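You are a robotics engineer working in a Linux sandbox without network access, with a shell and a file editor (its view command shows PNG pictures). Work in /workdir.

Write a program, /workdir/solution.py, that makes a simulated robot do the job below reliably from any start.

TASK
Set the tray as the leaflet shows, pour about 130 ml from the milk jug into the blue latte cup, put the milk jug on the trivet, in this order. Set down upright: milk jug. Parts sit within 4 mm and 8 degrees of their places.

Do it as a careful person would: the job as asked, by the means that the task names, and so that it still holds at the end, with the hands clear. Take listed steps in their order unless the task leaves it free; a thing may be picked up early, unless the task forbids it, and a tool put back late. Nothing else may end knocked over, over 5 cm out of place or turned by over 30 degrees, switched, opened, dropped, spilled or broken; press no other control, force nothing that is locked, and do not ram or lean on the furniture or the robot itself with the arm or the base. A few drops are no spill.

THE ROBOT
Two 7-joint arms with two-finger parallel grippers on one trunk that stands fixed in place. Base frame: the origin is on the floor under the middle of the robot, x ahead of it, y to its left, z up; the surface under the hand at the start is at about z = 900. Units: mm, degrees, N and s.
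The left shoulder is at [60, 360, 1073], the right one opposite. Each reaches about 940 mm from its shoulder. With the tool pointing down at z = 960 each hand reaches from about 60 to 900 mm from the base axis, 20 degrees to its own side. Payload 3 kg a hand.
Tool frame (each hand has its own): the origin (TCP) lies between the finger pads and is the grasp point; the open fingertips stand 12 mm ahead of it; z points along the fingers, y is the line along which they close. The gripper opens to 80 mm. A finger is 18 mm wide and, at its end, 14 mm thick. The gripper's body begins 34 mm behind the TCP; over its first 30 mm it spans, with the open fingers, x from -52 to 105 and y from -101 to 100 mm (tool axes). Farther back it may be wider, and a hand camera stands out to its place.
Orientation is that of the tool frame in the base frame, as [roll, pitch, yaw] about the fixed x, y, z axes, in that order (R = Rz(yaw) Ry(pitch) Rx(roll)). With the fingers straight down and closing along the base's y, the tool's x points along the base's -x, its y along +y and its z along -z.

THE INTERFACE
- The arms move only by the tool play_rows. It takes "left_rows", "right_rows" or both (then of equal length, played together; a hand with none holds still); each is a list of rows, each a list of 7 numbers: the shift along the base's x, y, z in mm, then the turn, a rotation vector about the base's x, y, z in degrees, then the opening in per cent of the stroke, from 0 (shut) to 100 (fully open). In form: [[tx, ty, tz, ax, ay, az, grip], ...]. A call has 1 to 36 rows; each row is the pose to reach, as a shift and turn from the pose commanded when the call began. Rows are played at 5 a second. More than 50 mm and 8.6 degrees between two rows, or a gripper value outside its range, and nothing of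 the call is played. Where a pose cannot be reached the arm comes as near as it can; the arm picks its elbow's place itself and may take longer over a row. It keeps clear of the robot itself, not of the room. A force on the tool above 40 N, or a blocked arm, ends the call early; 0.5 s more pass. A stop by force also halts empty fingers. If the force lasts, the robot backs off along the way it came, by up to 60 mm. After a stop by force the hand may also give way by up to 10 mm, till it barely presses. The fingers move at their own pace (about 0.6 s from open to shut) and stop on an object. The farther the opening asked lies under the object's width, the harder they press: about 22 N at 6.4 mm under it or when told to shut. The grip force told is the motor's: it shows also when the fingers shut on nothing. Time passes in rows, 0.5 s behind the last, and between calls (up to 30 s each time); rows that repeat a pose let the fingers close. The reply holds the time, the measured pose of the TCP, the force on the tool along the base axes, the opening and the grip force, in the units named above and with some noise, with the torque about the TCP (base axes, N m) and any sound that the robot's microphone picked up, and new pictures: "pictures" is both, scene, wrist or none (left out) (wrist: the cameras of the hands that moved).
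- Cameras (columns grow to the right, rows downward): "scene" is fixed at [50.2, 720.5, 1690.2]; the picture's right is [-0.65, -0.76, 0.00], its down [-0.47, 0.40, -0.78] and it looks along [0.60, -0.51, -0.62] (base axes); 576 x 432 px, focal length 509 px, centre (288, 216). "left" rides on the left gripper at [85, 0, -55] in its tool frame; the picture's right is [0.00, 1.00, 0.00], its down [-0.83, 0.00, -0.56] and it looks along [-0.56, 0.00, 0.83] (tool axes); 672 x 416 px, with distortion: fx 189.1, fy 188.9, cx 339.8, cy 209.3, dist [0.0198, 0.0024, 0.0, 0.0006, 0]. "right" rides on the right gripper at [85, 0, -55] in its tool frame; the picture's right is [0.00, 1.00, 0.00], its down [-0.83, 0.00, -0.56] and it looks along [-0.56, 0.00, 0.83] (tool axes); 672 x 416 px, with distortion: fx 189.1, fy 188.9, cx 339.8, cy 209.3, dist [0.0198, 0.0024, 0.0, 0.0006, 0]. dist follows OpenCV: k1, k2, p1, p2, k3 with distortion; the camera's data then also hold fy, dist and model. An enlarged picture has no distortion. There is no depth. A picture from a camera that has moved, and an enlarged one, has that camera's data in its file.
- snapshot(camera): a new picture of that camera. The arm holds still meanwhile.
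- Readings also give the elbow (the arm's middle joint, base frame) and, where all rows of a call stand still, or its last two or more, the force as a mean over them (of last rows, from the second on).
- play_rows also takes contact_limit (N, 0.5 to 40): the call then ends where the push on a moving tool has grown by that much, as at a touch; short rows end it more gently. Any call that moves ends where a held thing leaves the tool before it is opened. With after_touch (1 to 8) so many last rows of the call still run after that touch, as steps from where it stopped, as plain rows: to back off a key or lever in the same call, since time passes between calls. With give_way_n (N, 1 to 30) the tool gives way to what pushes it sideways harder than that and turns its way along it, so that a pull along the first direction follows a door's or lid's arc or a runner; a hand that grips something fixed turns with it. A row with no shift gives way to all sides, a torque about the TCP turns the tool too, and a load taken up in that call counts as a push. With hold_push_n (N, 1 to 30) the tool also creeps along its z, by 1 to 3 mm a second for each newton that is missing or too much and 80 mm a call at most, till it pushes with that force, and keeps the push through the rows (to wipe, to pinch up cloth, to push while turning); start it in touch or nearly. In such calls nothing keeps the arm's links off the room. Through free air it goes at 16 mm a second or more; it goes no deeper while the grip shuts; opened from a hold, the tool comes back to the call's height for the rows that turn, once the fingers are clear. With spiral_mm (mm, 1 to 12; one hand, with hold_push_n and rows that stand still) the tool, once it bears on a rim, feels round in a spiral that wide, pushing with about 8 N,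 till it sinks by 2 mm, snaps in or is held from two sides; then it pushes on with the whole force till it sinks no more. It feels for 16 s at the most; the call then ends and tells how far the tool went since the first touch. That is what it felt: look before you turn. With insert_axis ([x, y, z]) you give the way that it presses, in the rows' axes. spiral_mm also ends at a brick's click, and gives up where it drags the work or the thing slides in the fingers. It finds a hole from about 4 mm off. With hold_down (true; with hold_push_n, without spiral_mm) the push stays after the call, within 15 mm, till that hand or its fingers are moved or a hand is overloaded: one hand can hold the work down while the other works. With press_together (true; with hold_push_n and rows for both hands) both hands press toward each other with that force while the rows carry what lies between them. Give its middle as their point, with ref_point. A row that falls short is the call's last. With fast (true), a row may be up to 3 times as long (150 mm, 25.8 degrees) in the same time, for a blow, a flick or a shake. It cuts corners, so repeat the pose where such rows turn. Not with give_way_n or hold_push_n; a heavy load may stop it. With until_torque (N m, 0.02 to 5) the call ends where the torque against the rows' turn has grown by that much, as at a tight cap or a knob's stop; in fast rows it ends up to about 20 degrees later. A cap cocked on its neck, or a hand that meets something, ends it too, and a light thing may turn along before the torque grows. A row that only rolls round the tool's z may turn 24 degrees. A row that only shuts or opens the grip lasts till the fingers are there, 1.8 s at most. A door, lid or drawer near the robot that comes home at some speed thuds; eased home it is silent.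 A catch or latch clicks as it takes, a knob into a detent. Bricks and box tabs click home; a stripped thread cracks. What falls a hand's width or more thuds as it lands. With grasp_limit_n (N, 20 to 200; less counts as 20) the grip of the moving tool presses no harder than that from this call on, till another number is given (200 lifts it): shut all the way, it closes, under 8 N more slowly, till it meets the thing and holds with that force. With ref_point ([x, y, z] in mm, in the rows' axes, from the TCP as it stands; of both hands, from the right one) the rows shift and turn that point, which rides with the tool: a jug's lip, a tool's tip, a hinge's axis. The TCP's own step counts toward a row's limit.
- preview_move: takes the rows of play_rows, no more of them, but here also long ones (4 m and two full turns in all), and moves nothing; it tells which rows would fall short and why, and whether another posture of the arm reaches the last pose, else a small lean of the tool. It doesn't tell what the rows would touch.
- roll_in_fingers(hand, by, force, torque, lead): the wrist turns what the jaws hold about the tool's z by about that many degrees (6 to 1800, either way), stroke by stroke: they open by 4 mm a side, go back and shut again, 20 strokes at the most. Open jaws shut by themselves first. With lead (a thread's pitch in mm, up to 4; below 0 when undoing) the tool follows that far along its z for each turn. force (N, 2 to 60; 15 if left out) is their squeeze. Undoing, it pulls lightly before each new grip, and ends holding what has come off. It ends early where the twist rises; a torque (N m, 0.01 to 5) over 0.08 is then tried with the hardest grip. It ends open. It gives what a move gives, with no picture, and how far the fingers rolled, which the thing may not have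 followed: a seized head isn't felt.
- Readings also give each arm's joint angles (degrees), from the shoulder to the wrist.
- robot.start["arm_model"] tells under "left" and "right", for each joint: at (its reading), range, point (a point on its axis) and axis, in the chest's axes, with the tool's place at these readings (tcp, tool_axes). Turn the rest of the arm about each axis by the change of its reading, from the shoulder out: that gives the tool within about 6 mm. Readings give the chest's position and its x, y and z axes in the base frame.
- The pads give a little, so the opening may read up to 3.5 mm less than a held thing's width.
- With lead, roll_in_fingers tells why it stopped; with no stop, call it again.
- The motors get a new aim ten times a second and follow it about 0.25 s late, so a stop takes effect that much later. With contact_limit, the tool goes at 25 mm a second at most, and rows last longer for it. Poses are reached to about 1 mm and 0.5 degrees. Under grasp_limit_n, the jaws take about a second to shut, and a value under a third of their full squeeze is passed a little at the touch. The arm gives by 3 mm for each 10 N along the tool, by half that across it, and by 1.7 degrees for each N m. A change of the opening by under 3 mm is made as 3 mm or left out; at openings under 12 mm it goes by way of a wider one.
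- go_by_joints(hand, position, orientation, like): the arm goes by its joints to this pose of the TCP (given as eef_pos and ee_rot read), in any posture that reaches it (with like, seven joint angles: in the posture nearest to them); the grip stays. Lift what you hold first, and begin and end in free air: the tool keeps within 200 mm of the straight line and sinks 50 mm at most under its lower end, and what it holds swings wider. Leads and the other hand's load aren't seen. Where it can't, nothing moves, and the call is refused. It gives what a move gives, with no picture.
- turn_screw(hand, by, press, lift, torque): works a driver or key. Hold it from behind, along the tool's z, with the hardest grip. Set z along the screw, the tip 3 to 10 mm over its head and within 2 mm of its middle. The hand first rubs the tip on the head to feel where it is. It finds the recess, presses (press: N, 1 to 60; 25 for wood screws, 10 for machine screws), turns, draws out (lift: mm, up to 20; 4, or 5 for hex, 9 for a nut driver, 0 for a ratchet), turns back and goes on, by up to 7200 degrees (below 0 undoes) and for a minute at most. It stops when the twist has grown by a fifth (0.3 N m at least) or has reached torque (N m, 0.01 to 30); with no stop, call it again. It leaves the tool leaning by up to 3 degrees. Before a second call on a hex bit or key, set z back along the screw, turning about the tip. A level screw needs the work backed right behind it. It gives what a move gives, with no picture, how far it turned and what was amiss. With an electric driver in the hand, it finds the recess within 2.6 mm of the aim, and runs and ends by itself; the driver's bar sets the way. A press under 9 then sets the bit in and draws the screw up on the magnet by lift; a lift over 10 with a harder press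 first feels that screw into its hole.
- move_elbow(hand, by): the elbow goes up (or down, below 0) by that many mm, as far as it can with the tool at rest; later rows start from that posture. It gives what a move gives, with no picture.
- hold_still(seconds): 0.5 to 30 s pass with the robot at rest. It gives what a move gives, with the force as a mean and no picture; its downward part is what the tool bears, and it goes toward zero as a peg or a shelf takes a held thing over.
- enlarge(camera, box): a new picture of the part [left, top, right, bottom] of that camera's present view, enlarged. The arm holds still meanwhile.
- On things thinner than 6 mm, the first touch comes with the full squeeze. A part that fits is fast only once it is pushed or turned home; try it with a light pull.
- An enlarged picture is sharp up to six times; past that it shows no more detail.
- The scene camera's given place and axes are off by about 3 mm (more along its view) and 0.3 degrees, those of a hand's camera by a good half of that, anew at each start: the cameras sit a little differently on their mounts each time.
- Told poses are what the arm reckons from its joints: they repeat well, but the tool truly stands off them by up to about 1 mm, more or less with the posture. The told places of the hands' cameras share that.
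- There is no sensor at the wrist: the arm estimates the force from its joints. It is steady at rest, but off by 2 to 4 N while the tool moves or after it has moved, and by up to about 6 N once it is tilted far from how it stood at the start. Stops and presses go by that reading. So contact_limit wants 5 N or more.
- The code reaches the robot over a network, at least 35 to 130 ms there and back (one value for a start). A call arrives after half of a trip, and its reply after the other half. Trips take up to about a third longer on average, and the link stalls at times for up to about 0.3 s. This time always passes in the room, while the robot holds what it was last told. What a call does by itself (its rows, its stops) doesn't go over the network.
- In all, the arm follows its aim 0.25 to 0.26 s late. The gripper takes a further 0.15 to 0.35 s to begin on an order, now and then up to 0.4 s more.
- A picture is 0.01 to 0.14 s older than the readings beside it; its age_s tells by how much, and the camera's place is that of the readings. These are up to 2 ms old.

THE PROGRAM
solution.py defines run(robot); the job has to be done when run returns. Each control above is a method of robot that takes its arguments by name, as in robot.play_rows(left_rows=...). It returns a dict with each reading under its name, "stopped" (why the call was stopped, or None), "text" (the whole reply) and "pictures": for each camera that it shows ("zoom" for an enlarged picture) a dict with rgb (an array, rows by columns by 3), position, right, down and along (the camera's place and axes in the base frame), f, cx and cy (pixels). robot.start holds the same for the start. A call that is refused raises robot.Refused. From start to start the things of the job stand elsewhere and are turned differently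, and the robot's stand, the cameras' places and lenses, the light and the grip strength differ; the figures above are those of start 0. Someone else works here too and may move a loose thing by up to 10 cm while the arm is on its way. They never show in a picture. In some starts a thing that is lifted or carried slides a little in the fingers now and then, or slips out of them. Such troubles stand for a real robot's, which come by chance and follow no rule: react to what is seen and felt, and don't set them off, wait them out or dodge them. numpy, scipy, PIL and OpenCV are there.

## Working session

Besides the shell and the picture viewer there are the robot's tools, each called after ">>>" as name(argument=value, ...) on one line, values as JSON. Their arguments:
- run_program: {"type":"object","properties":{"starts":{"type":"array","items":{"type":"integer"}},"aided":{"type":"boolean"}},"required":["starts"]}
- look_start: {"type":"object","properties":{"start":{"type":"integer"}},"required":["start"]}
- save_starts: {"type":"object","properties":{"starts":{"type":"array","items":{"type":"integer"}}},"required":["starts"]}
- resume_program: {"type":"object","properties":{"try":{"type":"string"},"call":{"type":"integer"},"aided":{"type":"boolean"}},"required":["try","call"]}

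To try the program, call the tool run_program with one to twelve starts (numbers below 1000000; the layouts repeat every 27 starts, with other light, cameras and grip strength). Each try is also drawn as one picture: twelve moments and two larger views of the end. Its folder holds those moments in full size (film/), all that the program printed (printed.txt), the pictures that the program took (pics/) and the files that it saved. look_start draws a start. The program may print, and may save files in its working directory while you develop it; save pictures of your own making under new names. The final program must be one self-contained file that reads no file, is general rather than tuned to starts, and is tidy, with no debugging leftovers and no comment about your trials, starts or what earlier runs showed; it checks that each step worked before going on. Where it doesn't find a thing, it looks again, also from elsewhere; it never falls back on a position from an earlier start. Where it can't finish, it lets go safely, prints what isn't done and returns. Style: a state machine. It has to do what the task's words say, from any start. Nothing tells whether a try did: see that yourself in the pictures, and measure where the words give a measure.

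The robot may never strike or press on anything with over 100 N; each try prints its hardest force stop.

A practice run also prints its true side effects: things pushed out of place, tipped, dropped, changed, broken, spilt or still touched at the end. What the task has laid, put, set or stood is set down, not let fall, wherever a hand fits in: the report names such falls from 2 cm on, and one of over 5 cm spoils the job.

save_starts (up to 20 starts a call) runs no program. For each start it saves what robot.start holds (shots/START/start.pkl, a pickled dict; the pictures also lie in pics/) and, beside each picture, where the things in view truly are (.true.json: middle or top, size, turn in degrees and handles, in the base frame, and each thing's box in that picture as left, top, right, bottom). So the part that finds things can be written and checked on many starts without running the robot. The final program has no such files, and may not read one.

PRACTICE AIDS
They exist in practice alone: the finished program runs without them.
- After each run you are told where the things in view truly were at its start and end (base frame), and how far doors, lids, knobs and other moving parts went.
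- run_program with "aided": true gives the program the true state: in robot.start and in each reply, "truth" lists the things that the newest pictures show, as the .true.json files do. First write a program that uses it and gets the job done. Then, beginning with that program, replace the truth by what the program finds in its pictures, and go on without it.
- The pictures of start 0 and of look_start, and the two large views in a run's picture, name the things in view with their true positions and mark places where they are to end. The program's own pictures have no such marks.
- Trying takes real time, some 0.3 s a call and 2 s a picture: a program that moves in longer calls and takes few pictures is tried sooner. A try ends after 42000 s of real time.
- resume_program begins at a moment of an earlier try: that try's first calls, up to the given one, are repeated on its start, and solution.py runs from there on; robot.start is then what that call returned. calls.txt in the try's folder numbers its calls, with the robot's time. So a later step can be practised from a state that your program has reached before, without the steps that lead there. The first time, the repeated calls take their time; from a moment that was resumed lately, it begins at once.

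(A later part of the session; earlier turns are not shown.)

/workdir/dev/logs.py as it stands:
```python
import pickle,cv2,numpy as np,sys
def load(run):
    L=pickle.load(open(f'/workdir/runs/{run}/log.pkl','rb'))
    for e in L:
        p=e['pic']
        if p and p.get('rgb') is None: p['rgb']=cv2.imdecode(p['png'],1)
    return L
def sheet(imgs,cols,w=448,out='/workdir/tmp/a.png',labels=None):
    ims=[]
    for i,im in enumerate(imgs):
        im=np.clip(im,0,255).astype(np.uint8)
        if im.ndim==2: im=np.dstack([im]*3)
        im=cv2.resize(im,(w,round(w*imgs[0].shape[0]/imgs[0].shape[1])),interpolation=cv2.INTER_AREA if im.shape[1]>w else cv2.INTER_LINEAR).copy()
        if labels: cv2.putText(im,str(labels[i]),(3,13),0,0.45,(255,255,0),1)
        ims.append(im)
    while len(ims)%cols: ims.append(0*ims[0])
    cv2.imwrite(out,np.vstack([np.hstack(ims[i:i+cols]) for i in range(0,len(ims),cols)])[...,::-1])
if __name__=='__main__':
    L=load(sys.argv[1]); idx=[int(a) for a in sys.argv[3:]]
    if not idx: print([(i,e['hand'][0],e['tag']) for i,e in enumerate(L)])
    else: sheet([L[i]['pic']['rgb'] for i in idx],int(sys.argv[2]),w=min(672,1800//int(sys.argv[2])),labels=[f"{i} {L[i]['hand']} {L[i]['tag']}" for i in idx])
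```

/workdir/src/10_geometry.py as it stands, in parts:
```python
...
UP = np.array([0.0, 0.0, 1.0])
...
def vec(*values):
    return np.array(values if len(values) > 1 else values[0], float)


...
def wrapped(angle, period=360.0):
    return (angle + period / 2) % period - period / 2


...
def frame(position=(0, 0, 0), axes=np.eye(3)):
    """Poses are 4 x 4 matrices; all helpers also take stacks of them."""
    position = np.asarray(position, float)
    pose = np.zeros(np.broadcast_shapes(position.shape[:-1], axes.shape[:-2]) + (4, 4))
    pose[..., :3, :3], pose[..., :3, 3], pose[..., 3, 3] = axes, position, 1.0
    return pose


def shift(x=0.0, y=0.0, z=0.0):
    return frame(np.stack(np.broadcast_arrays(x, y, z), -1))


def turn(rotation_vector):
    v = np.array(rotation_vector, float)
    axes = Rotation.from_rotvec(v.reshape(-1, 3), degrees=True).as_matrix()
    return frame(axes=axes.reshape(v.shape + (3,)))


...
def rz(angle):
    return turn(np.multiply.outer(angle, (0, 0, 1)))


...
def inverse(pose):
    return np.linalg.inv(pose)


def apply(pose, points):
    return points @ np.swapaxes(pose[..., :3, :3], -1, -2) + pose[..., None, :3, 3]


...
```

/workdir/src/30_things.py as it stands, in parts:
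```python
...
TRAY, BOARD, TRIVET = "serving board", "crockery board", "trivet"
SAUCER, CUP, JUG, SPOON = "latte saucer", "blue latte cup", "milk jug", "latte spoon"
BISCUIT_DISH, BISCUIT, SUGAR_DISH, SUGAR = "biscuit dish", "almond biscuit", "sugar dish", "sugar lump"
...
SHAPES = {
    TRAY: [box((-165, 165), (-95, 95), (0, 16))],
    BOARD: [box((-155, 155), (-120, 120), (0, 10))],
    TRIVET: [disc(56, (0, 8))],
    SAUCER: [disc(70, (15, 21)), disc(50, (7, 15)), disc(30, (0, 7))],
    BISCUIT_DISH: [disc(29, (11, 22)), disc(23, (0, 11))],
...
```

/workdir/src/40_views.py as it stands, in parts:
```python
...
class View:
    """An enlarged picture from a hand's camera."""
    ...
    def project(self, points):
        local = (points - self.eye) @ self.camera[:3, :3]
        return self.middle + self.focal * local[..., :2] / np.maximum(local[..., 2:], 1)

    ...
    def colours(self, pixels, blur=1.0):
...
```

View /workdir/tmp/a.png

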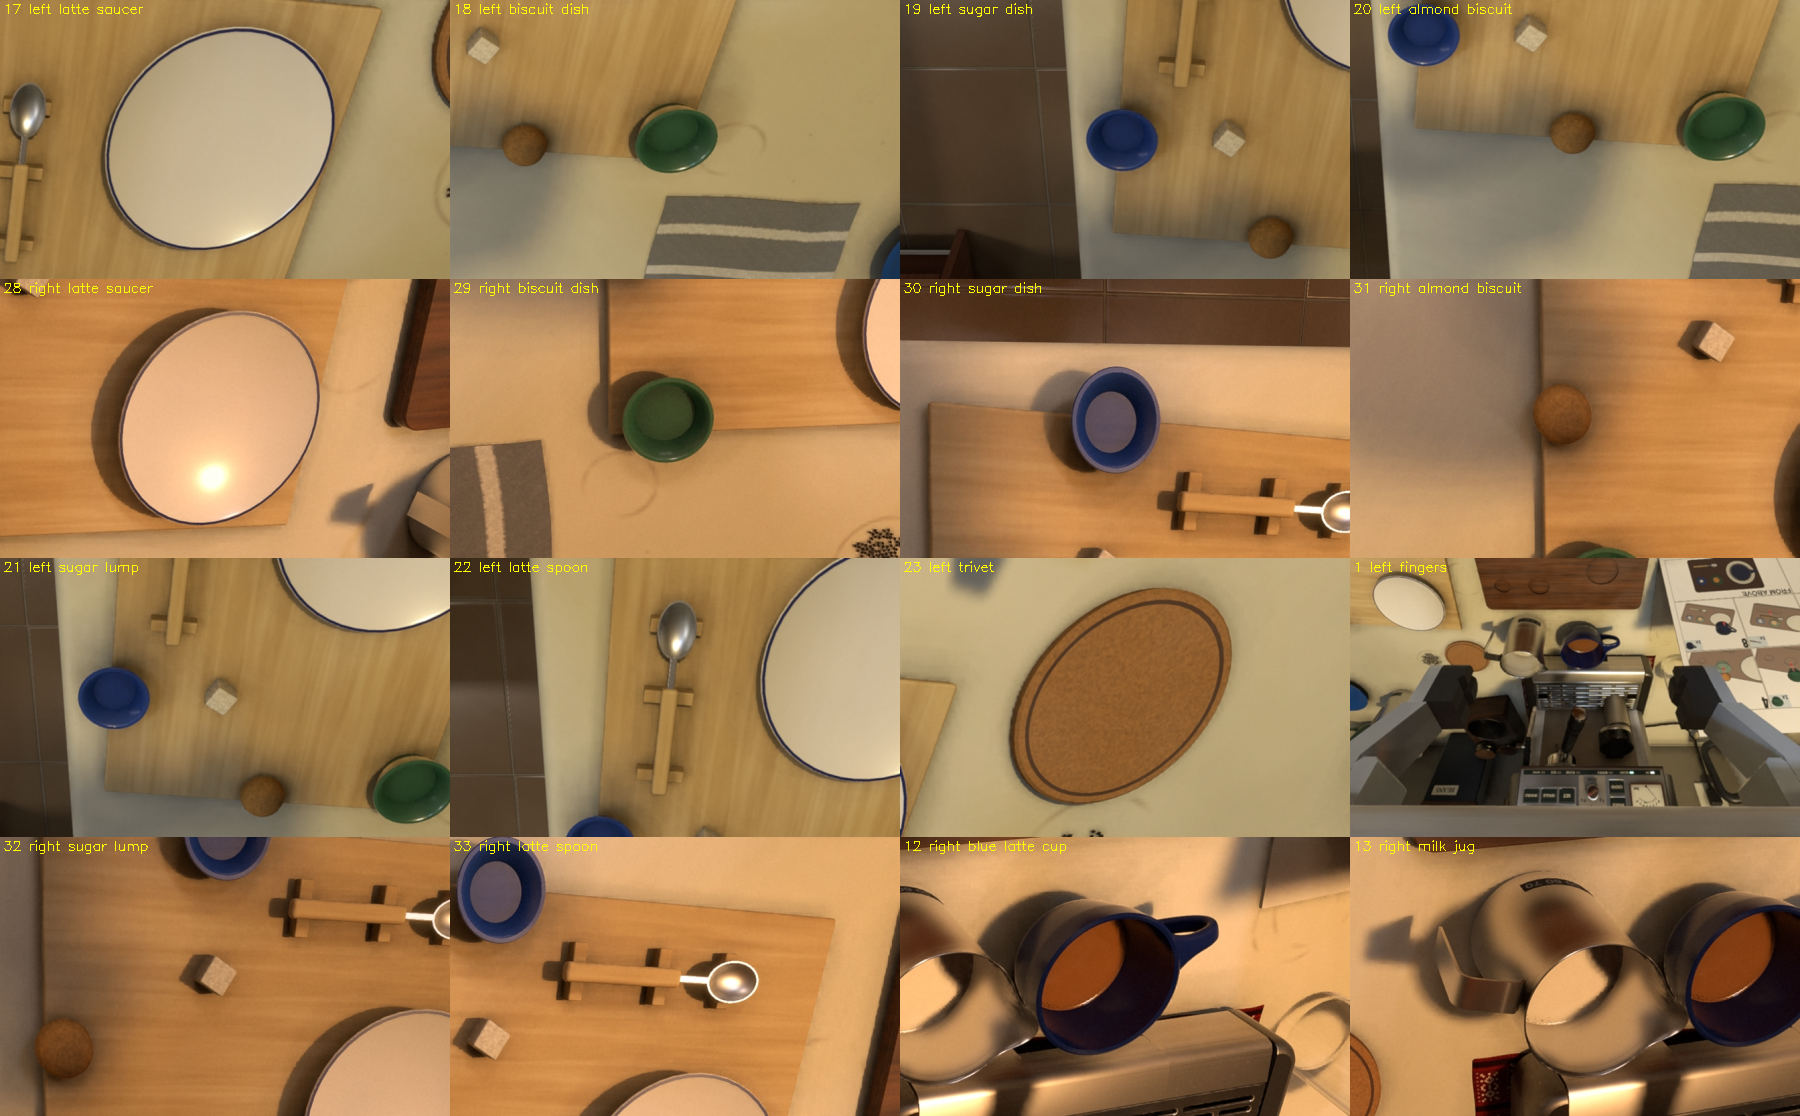

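```bash
cd /workdir && cat > dev/base.py <<'E'
# offline access to src/*.py and the logs
import glob,sys,pickle,json
sys.path.insert(0,'/workdir/dev')
for f in sorted(glob.glob('/workdir/src/*.py')): exec(compile(open(f).read(),f,'exec'))
from logs import load,sheet
np.set_printoptions(precision=2,suppress=True,linewidth=200)
SIZE_Z={TRAY:16,BOARD:19,TRIVET:8,SAUCER:21,BISCUIT_DISH:22,SUGAR_DISH:19,BISCUIT:19,SUGAR:16,SPOON:8,CUP:65,JUG:110}
OFFX={CUP:17.5,JUG:9}
def true_pose(t,lean_dir=None):
    n=t['name']; T=frame(t['centre'])
    tilt=t['tilt'] if n!=SUGAR else abs(wrapped(t['tilt'],90))
    if tilt>1 and lean_dir is not None: T=T@turn(np.cross(UP,lean_dir)*tilt)
    return T@rz(t['yaw'])@shift(-OFFX.get(n,0),0,-SIZE_Z[n]/2)
def things(e):
    tr=e.get('truth') or []
    return {t['name']:t for t in (tr['things'] if isinstance(tr,dict) else tr)}
def tool_of(e):
    s,h=e['state'],e['hand']
    return frame(s[h+'_eef_pos'],Rotation.from_euler('xyz',s[h+'_ee_rot'],degrees=True).as_matrix())
def view_of(e,offset=np.zeros(3)):
    return View(e['pic'],offset,tool_of(e),e['state'][e['hand']+'_opening'])
def truth_of(L):
    T={}
    for e in L: T.update(things(e))
    P={}
    if BOARD in T: P[BOARD]=true_pose(T[BOARD]); P[BOARD][2,3]=900
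    for n in SHAPES:
        if n in T and n!=BOARD:
            d=None
            if BOARD in P:
                l=apply(inverse(P[BOARD]),vec(T[n]['centre'])[None])[0]; k=int(abs(l[1])-120>abs(l[0])-155); d=P[BOARD][:3,k]*np.sign(l[k])
            P[n]=true_pose(T[n],d)
    return T,P
RUNS=[f'013_start{i}' for i in (0,1,3,5,6,7,8,9,10,11)]
E
cat > tmp/c1.py <<'E'
exec(open('/workdir/dev/base.py').read())
S={TRAY:[(0,0,16),(-130,50,16),(0,60,16),(0,-60,16)],SAUCER:[(0,0,8),(30,0,10),(-30,0,10),(0,30,10),(0,-30,10)],BISCUIT_DISH:[(0,0,8),(8,0,8),(0,8,8),(-8,0,8),(0,-8,8)],SUGAR_DISH:[(0,0,8),(6,0,8),(0,6,8),(-6,0,8),(0,-6,8)],BISCUIT:[(0,0,15),(4,0,14),(0,4,14),(-4,0,14),(0,-4,14)],SUGAR:[(0,0,16),(2,2,16),(-2,-2,16)],TRIVET:[(0,0,8),(20,0,8),(-20,0,8)],SPOON:[(10,0,8),(30,0,8),(50,0,8)]}
out={}
for r in RUNS:
    L=load(r); T,P=truth_of(L)
    for h in('left','right'):
        v=[view_of(e) for e in L if e['hand']==h and e['tag']=='wide'][0]
        pts=apply(P[TRAY],np.array([(x,y,0) for x in np.linspace(-185,185,12) for y in(-112,112)]+[(x,y,0) for x in(-185,185) for y in(-80,-40,0,40,80)],float))
        c=v.colours(v.project(pts)[None],2)[0]; c=c[np.argsort(c.sum(1))][len(c)//2:]; white=np.median(c,0)
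        out.setdefault('counter',[]).append(white)
        for n,q in S.items():
            v=[view_of(e) for e in L if e['hand']==h and e['tag']==n][0]
            c=np.median(v.colours(v.project(apply(P[n],vec(q)))[None],2)[0],0)
            out.setdefault(n,[]).append(np.log((c+4)/(white+4)))
        v=[view_of(e) for e in L if e['hand']==h and e['tag']==SPOON][0]
        c=np.median(v.colours(v.project(apply(P[SPOON],vec([(10,25,-12),(30,-25,-12),(30,25,-12),(10,-25,-12)])))[None],2)[0],0); out.setdefault('board',[]).append(np.log((c+4)/(white+4)))
print(np.array(out.pop('counter')).round().T)
for n,a in out.items():
    a=np.array(a); print(n); print(np.array([a.mean(1),a[:,0]-a[:,1],a[:,2]-a[:,1]]))
E
python3 tmp/c1.py
```

```text
[[165. 160. 206. 237. 178. 157. 231. 216. 154. 187. 174. 170. 193. 227. 211. 179. 184. 180. 192. 172.]
 [149. 143. 184. 183. 146. 139. 201. 188. 131. 161. 159. 160. 171. 200. 187. 161. 169. 162. 173. 150.]
 [117. 110. 139. 128. 107. 105. 157. 145.  93. 121. 122. 130. 126. 154. 145. 130. 134. 126. 133. 112.]]
serving board
[[-0.99 -0.95 -1.14 -0.95 -0.98 -0.81 -1.18 -0.95 -1.04 -1.04 -1.11 -1.02 -1.12 -1.03 -1.14 -0.88 -1.09 -0.92 -1.08 -0.8 ]
 [ 0.34  0.28  0.32  0.25  0.34  0.25  0.33  0.25  0.35  0.23  0.36  0.27  0.33  0.21  0.32  0.2   0.34  0.23  0.35  0.23]
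 [-0.19 -0.15 -0.21 -0.16 -0.18 -0.12 -0.22 -0.15 -0.15 -0.11 -0.23 -0.18 -0.21 -0.11 -0.2  -0.17 -0.22 -0.11 -0.2  -0.15]]
latte saucer
[[ 0.02 -0.08 -0.    0.04  0.16  0.25  0.01  0.16  0.04 -0.1  -0.09 -0.12  0.12  0.04 -0.12 -0.06  0.04  0.19  0.03  0.21]
 [ 0.03  0.04 -0.01 -0.01  0.   -0.02 -0.03 -0.03  0.04 -0.03  0.06  0.06 -0.01 -0.03 -0.03 -0.05 -0.01 -0.02  0.01 -0.01]
 [-0.02 -0.01  0.08  0.07  0.09  0.1   0.07  0.08  0.12  0.09 -0.07 -0.08  0.11  0.09  0.08  0.06  0.07  0.08  0.05  0.07]]
biscuit dish
[[-1.28 -0.91 -1.23 -1.14 -1.05 -1.39 -1.25 -1.18 -0.61 -0.68 -1.11 -0.82 -1.39 -1.17 -1.31 -1.32 -1.02 -1.44 -1.13 -0.93]
 [-0.47 -0.17 -0.51 -0.4  -0.18 -0.5  -0.47 -0.38 -0.38 -0.22 -0.52 -0.32 -0.49 -0.28 -0.58 -0.49 -0.35 -0.56 -0.52 -0.38]
 [-0.28 -0.14 -0.24 -0.24 -0.31 -0.25 -0.28 -0.22  0.03 -0.03 -0.14 -0.06 -0.29 -0.19 -0.15 -0.17 -0.22 -0.3  -0.17 -0.15]]
sugar dish
[[-0.95 -0.53 -1.31 -0.69 -1.5  -1.28 -1.21 -1.39 -1.04 -1.36 -1.   -0.5  -1.31 -0.68 -1.64 -1.52 -1.36 -2.31 -1.16 -0.85]
 [-0.23 -0.01 -0.42 -0.08 -0.54 -0.55 -0.04 -0.35 -0.15 -0.38 -0.19 -0.04 -0.43 -0.09 -0.4  -0.07 -0.08 -0.2  -0.36 -0.3 ]
 [ 0.6   0.24  0.87  0.47  0.78  0.77  0.43  0.89  0.91  0.92  0.55  0.28  0.78  0.37  1.01  0.91  0.51  0.73  0.83  0.77]]
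almond biscuit
[[-0.36 -0.65 -0.99 -1.03 -0.78 -0.85 -0.53 -0.6  -0.65 -0.85 -0.51 -0.6  -0.74 -0.84 -1.23 -1.09 -0.63 -0.69 -0.7  -0.64]
 [ 0.29  0.3   0.23  0.24  0.24  0.23  0.28  0.29  0.21  0.18  0.29  0.28  0.3   0.29  0.19  0.17  0.34  0.33  0.34  0.3 ]
 [-0.51 -0.49 -0.35 -0.38 -0.36 -0.37 -0.6  -0.56 -0.3  -0.33 -0.47 -0.45 -0.51 -0.52 -0.31 -0.34 -0.61 -0.62 -0.57 -0.55]]
sugar lump
[[ 0.07 -0.07 -0.12 -0.23  0.08  0.17 -0.2  -0.04 -0.01 -0.21 -0.19 -0.2  -0.59 -0.41 -0.33 -0.28 -0.03 -0.07 -0.08  0.01]
 [-0.01 -0.    0.01  0.02 -0.   -0.02  0.02  0.02 -0.03 -0.06  0.03  0.02  0.06  0.04 -0.02 -0.04 -0.01 -0.02  0.02 -0.  ]
 [ 0.07  0.08 -0.   -0.02  0.08  0.09 -0.05 -0.03  0.18  0.17  0.   -0.01 -0.04 -0.04  0.09  0.07  0.08  0.08  0.03  0.04]]
trivet
[[-0.55 -0.72 -0.7  -0.75 -0.7  -0.59 -0.76 -0.66 -0.86 -1.   -0.69 -0.66 -0.73 -0.69 -0.93 -0.83 -0.77 -0.77 -0.66 -0.6 ]
 [ 0.3   0.32  0.31  0.32  0.33  0.3   0.29  0.29  0.38  0.34  0.32  0.32  0.3   0.29  0.33  0.31  0.31  0.3   0.32  0.3 ]
 [-0.39 -0.4  -0.41 -0.44 -0.41 -0.38 -0.42 -0.39 -0.53 -0.54 -0.4  -0.42 -0.39 -0.39 -0.55 -0.6  -0.42 -0.43 -0.42 -0.4 ]]
latte spoon
[[-0.14 -0.23 -0.37 -0.31 -0.22 -0.16 -0.4  -0.28 -0.42 -0.51 -0.4  -0.32 -0.41 -0.4  -0.77 -0.73 -0.24 -0.28 -0.24 -0.11]
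 [ 0.12  0.11  0.15  0.14  0.16  0.14  0.13  0.13  0.04  0.01  0.16  0.15  0.16  0.15  0.02  0.01  0.13  0.12  0.12  0.1 ]
 [-0.22 -0.18 -0.31 -0.3  -0.25 -0.23 -0.31 -0.3  -0.02 -0.03 -0.28 -0.26 -0.28 -0.28 -0.01 -0.05 -0.23 -0.19 -0.22 -0.21]]
board
[[-0.25 -0.33 -0.41 -0.35 -0.27 -0.15 -0.42 -0.32 -0.45 -0.55 -0.51 -0.43 -0.42 -0.41 -0.8  -0.8  -0.25 -0.3  -0.29 -0.15]
 [ 0.14  0.14  0.15  0.15  0.16  0.13  0.13  0.13  0.04  0.    0.2   0.18  0.16  0.14  0.01 -0.01  0.13  0.11  0.14  0.1 ]
 [-0.24 -0.21 -0.31 -0.3  -0.26 -0.22 -0.33 -0.29 -0.01 -0.03 -0.33 -0.29 -0.28 -0.26 -0.01 -0.04 -0.24 -0.21 -0.22 -0.21]]
```

```bash
cd /workdir && cat > tmp/c2.py <<'E'
exec(open('/workdir/dev/base.py').read())
ims=[];lab=[]
for r in RUNS:
    L=load(r)
    for i in(14,25): ims.append(L[i]['pic']['rgb']); lab.append(r[4:]+L[i]['hand'])
sheet(ims,4,450,labels=lab)
E
python3 tmp/c2.py
```

```text
(no output)
```

View /workdir/tmp/a.png

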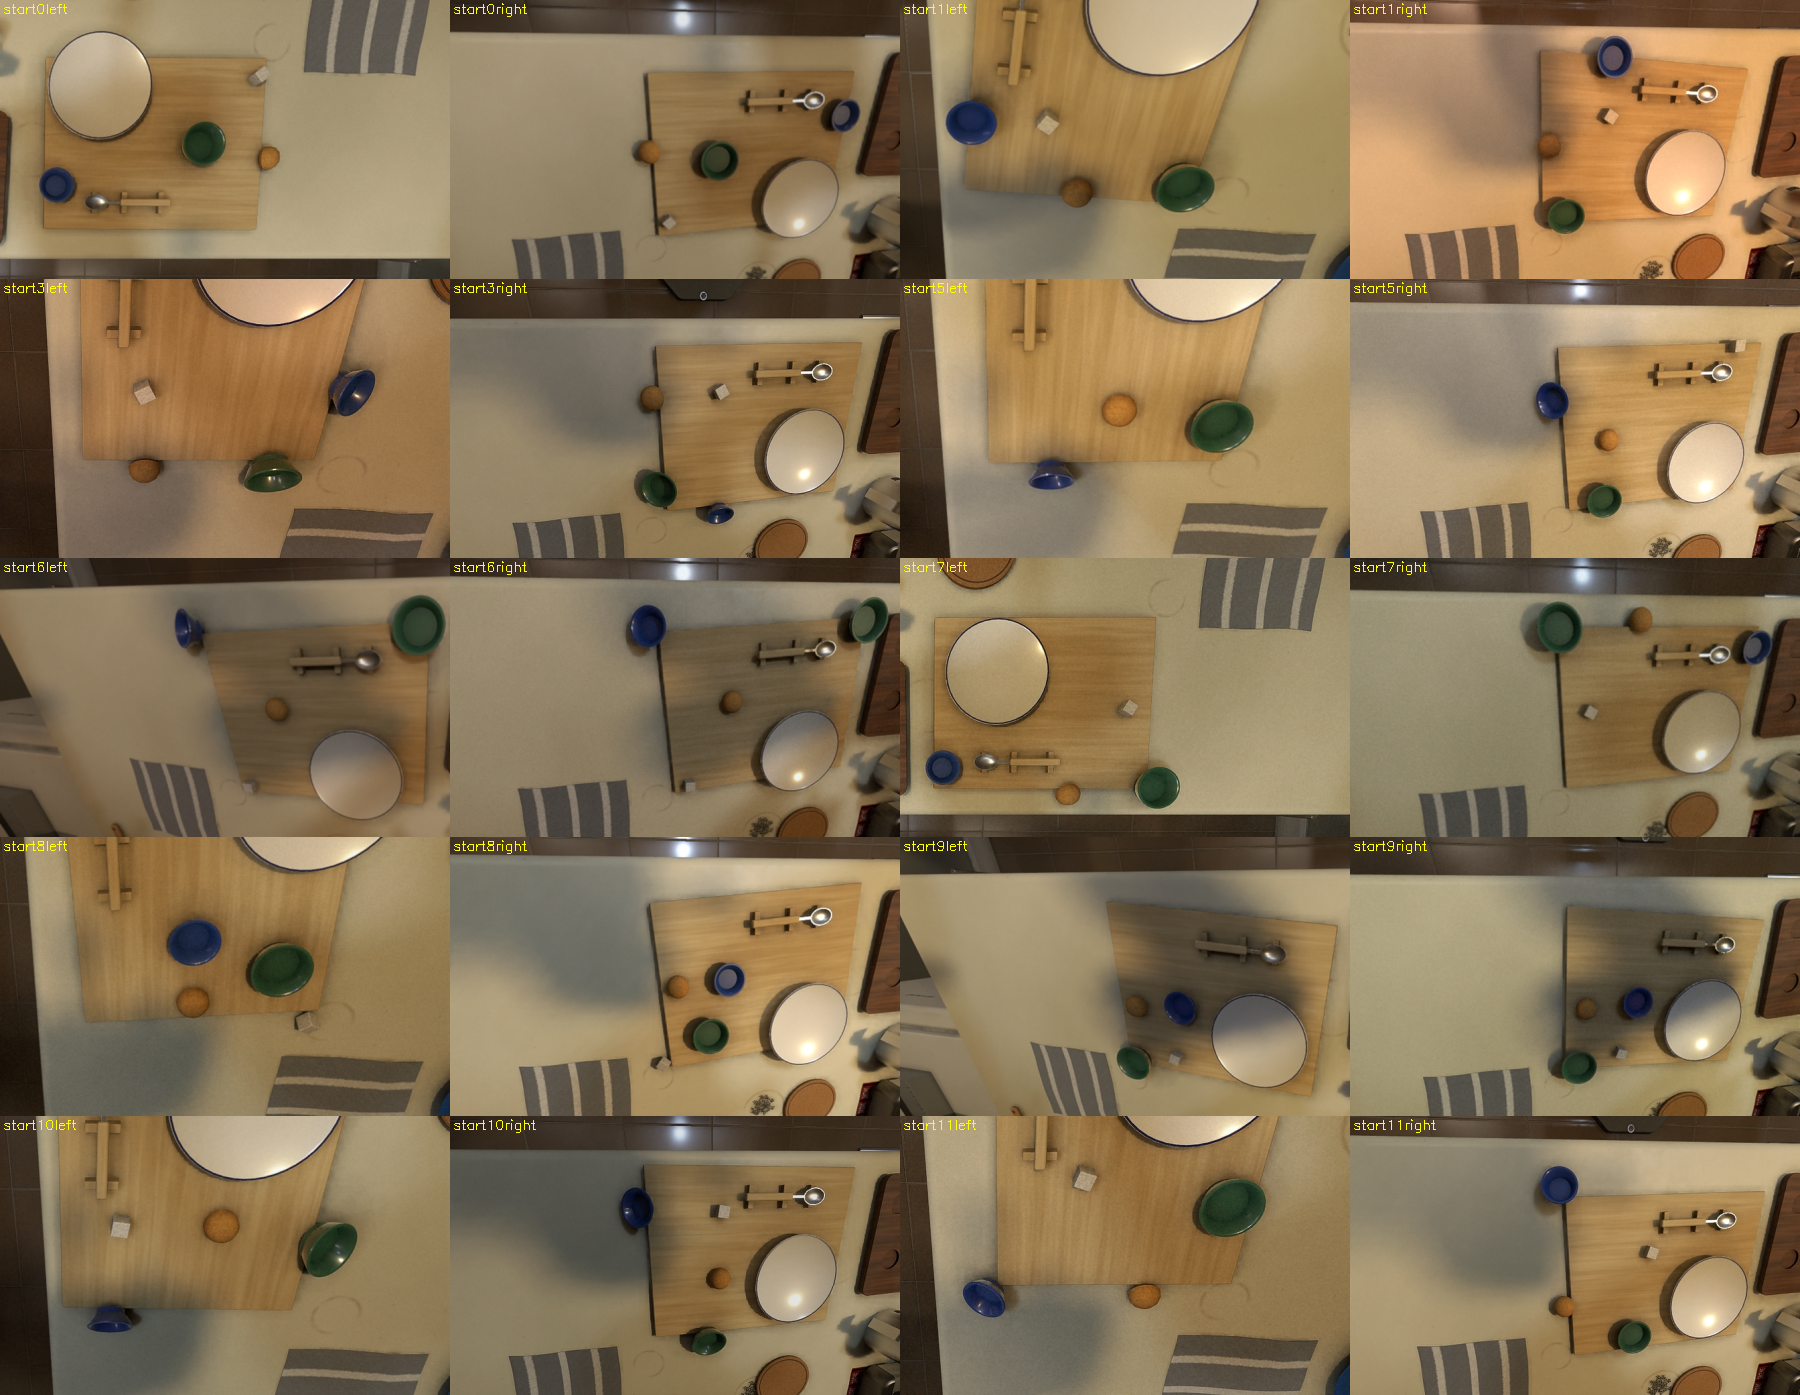

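```bash
cd /workdir && cat > tmp/c3.py <<'E'
exec(open('/workdir/dev/base.py').read())
ims=[];lab=[]
for r,i in[(RUNS[0],24),(RUNS[1],35),(RUNS[3],3),(RUNS[4],11)]:
    L=load(r); v=view_of(L[i]); im=(255*(v.rgb/255)**0.6).astype(np.uint8)
    im=cv2.resize(im,None,fx=3,fy=3,interpolation=cv2.INTER_CUBIC)
    o=v.opening/2
    for s in(-1,1):
        for p in[(9,o,12.5),(-9,o,12.5),(9,o,-4.5),(-9,o,-4.5),(9,o+14,12.5),(9,o+14,-4.5)]:
            u=v.project(apply(v.tool,vec([(p[0],s*p[1],p[2])])))[0]; cv2.circle(im,tuple(((u+0.5)*3).astype(int)),3,(255,0,0),-1)
    ims.append(im[380:950,0:750]); ims.append(im[380:950,-750:]); lab+= [f'{r} {v.opening}']*2
sheet(ims,4,450,labels=lab)
E
python3 tmp/c3.py
```

```text
(no output)
```

View /workdir/tmp/a.png

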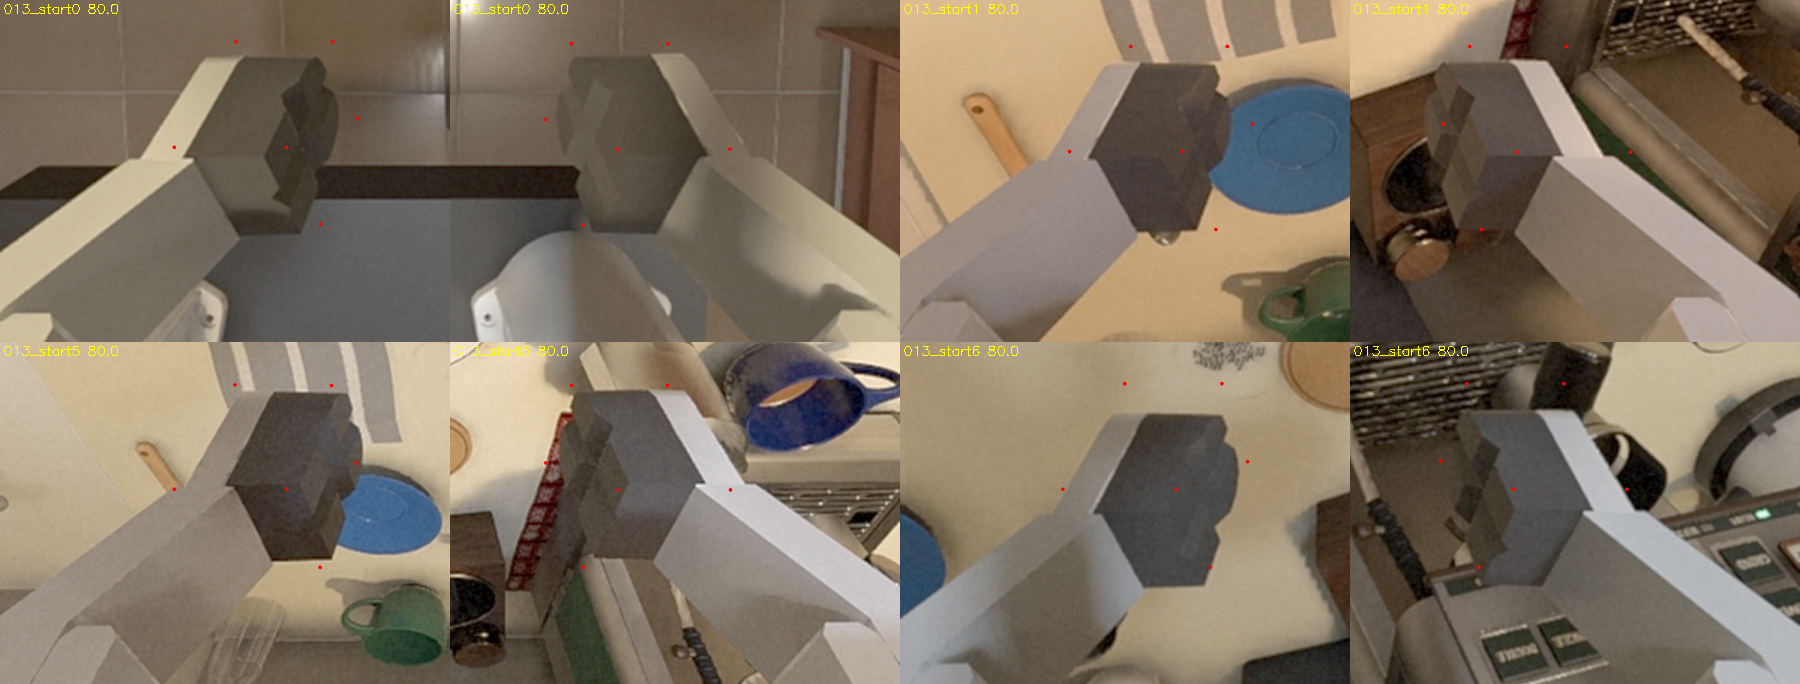

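```bash
cd /workdir && cat > tmp/c4.py <<'E'
exec(open('/workdir/dev/base.py').read())
def ortho(v,P,x,y,z,res=8,plane='xy'):
    a,b=np.meshgrid(np.arange(*x,1/res),np.arange(y[1],y[0],-1/res))
    pts=np.stack([a,b,0*a+z],-1) if plane=='xy' else np.stack([a,0*a+z,b],-1)
    im=v.colours(v.project(apply(P,pts.reshape(-1,3))).reshape(a.shape+(2,)),0.7); im=(255*(im/255)**0.6).astype(np.uint8).copy()
    for gx in range(int(np.ceil(x[0]/10))*10,x[1],10):
        for gy in range(int(np.ceil(y[0]/10))*10,y[1],10): cv2.circle(im,(int((gx-x[0])*res),int((y[1]-gy)*res)),2 if gx and gy else 3,(255,0,0) if gx and gy else (0,255,0),-1)
    return im
ims=[];lab=[]
L=load(RUNS[0]); T,P=truth_of(L)
for i in(22,33): ims.append(ortho(view_of(L[i]),P[SPOON],(-75,75),(-45,45),8,4)); lab.append('spoon top')
L=load(RUNS[1]); T,P=truth_of(L)
ims.append(ortho(view_of(L[22]),P[SPOON],(-75,75),(-45,45),8,4)); lab.append('spoon top')
for i in(7,12): ims.append(ortho(view_of(L[i]),P[CUP],(-55,95),(-10,80),0,4,'xz')); lab.append('cup xz')
ims.append(ortho(view_of(L[7]),P[CUP],(-55,95),(-45,45),60,4)); lab.append('cup top z60')
ims.append(ortho(view_of(L[8]),P[JUG],(-65,85),(-45,45),110,4)); lab.append('jug top z110')
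ims.append(ortho(view_of(L[13]),P[JUG],(-65,85),(-45,45),103,4)); lab.append('jug top z103')
ims.append(ortho(view_of(L[8]),P[JUG],(-65,85),(25,115),0,4,'xz')); lab.append('jug xz')
sheet(ims,3,600,labels=lab)
E
python3 tmp/c4.py
```

```text
(no output)
```

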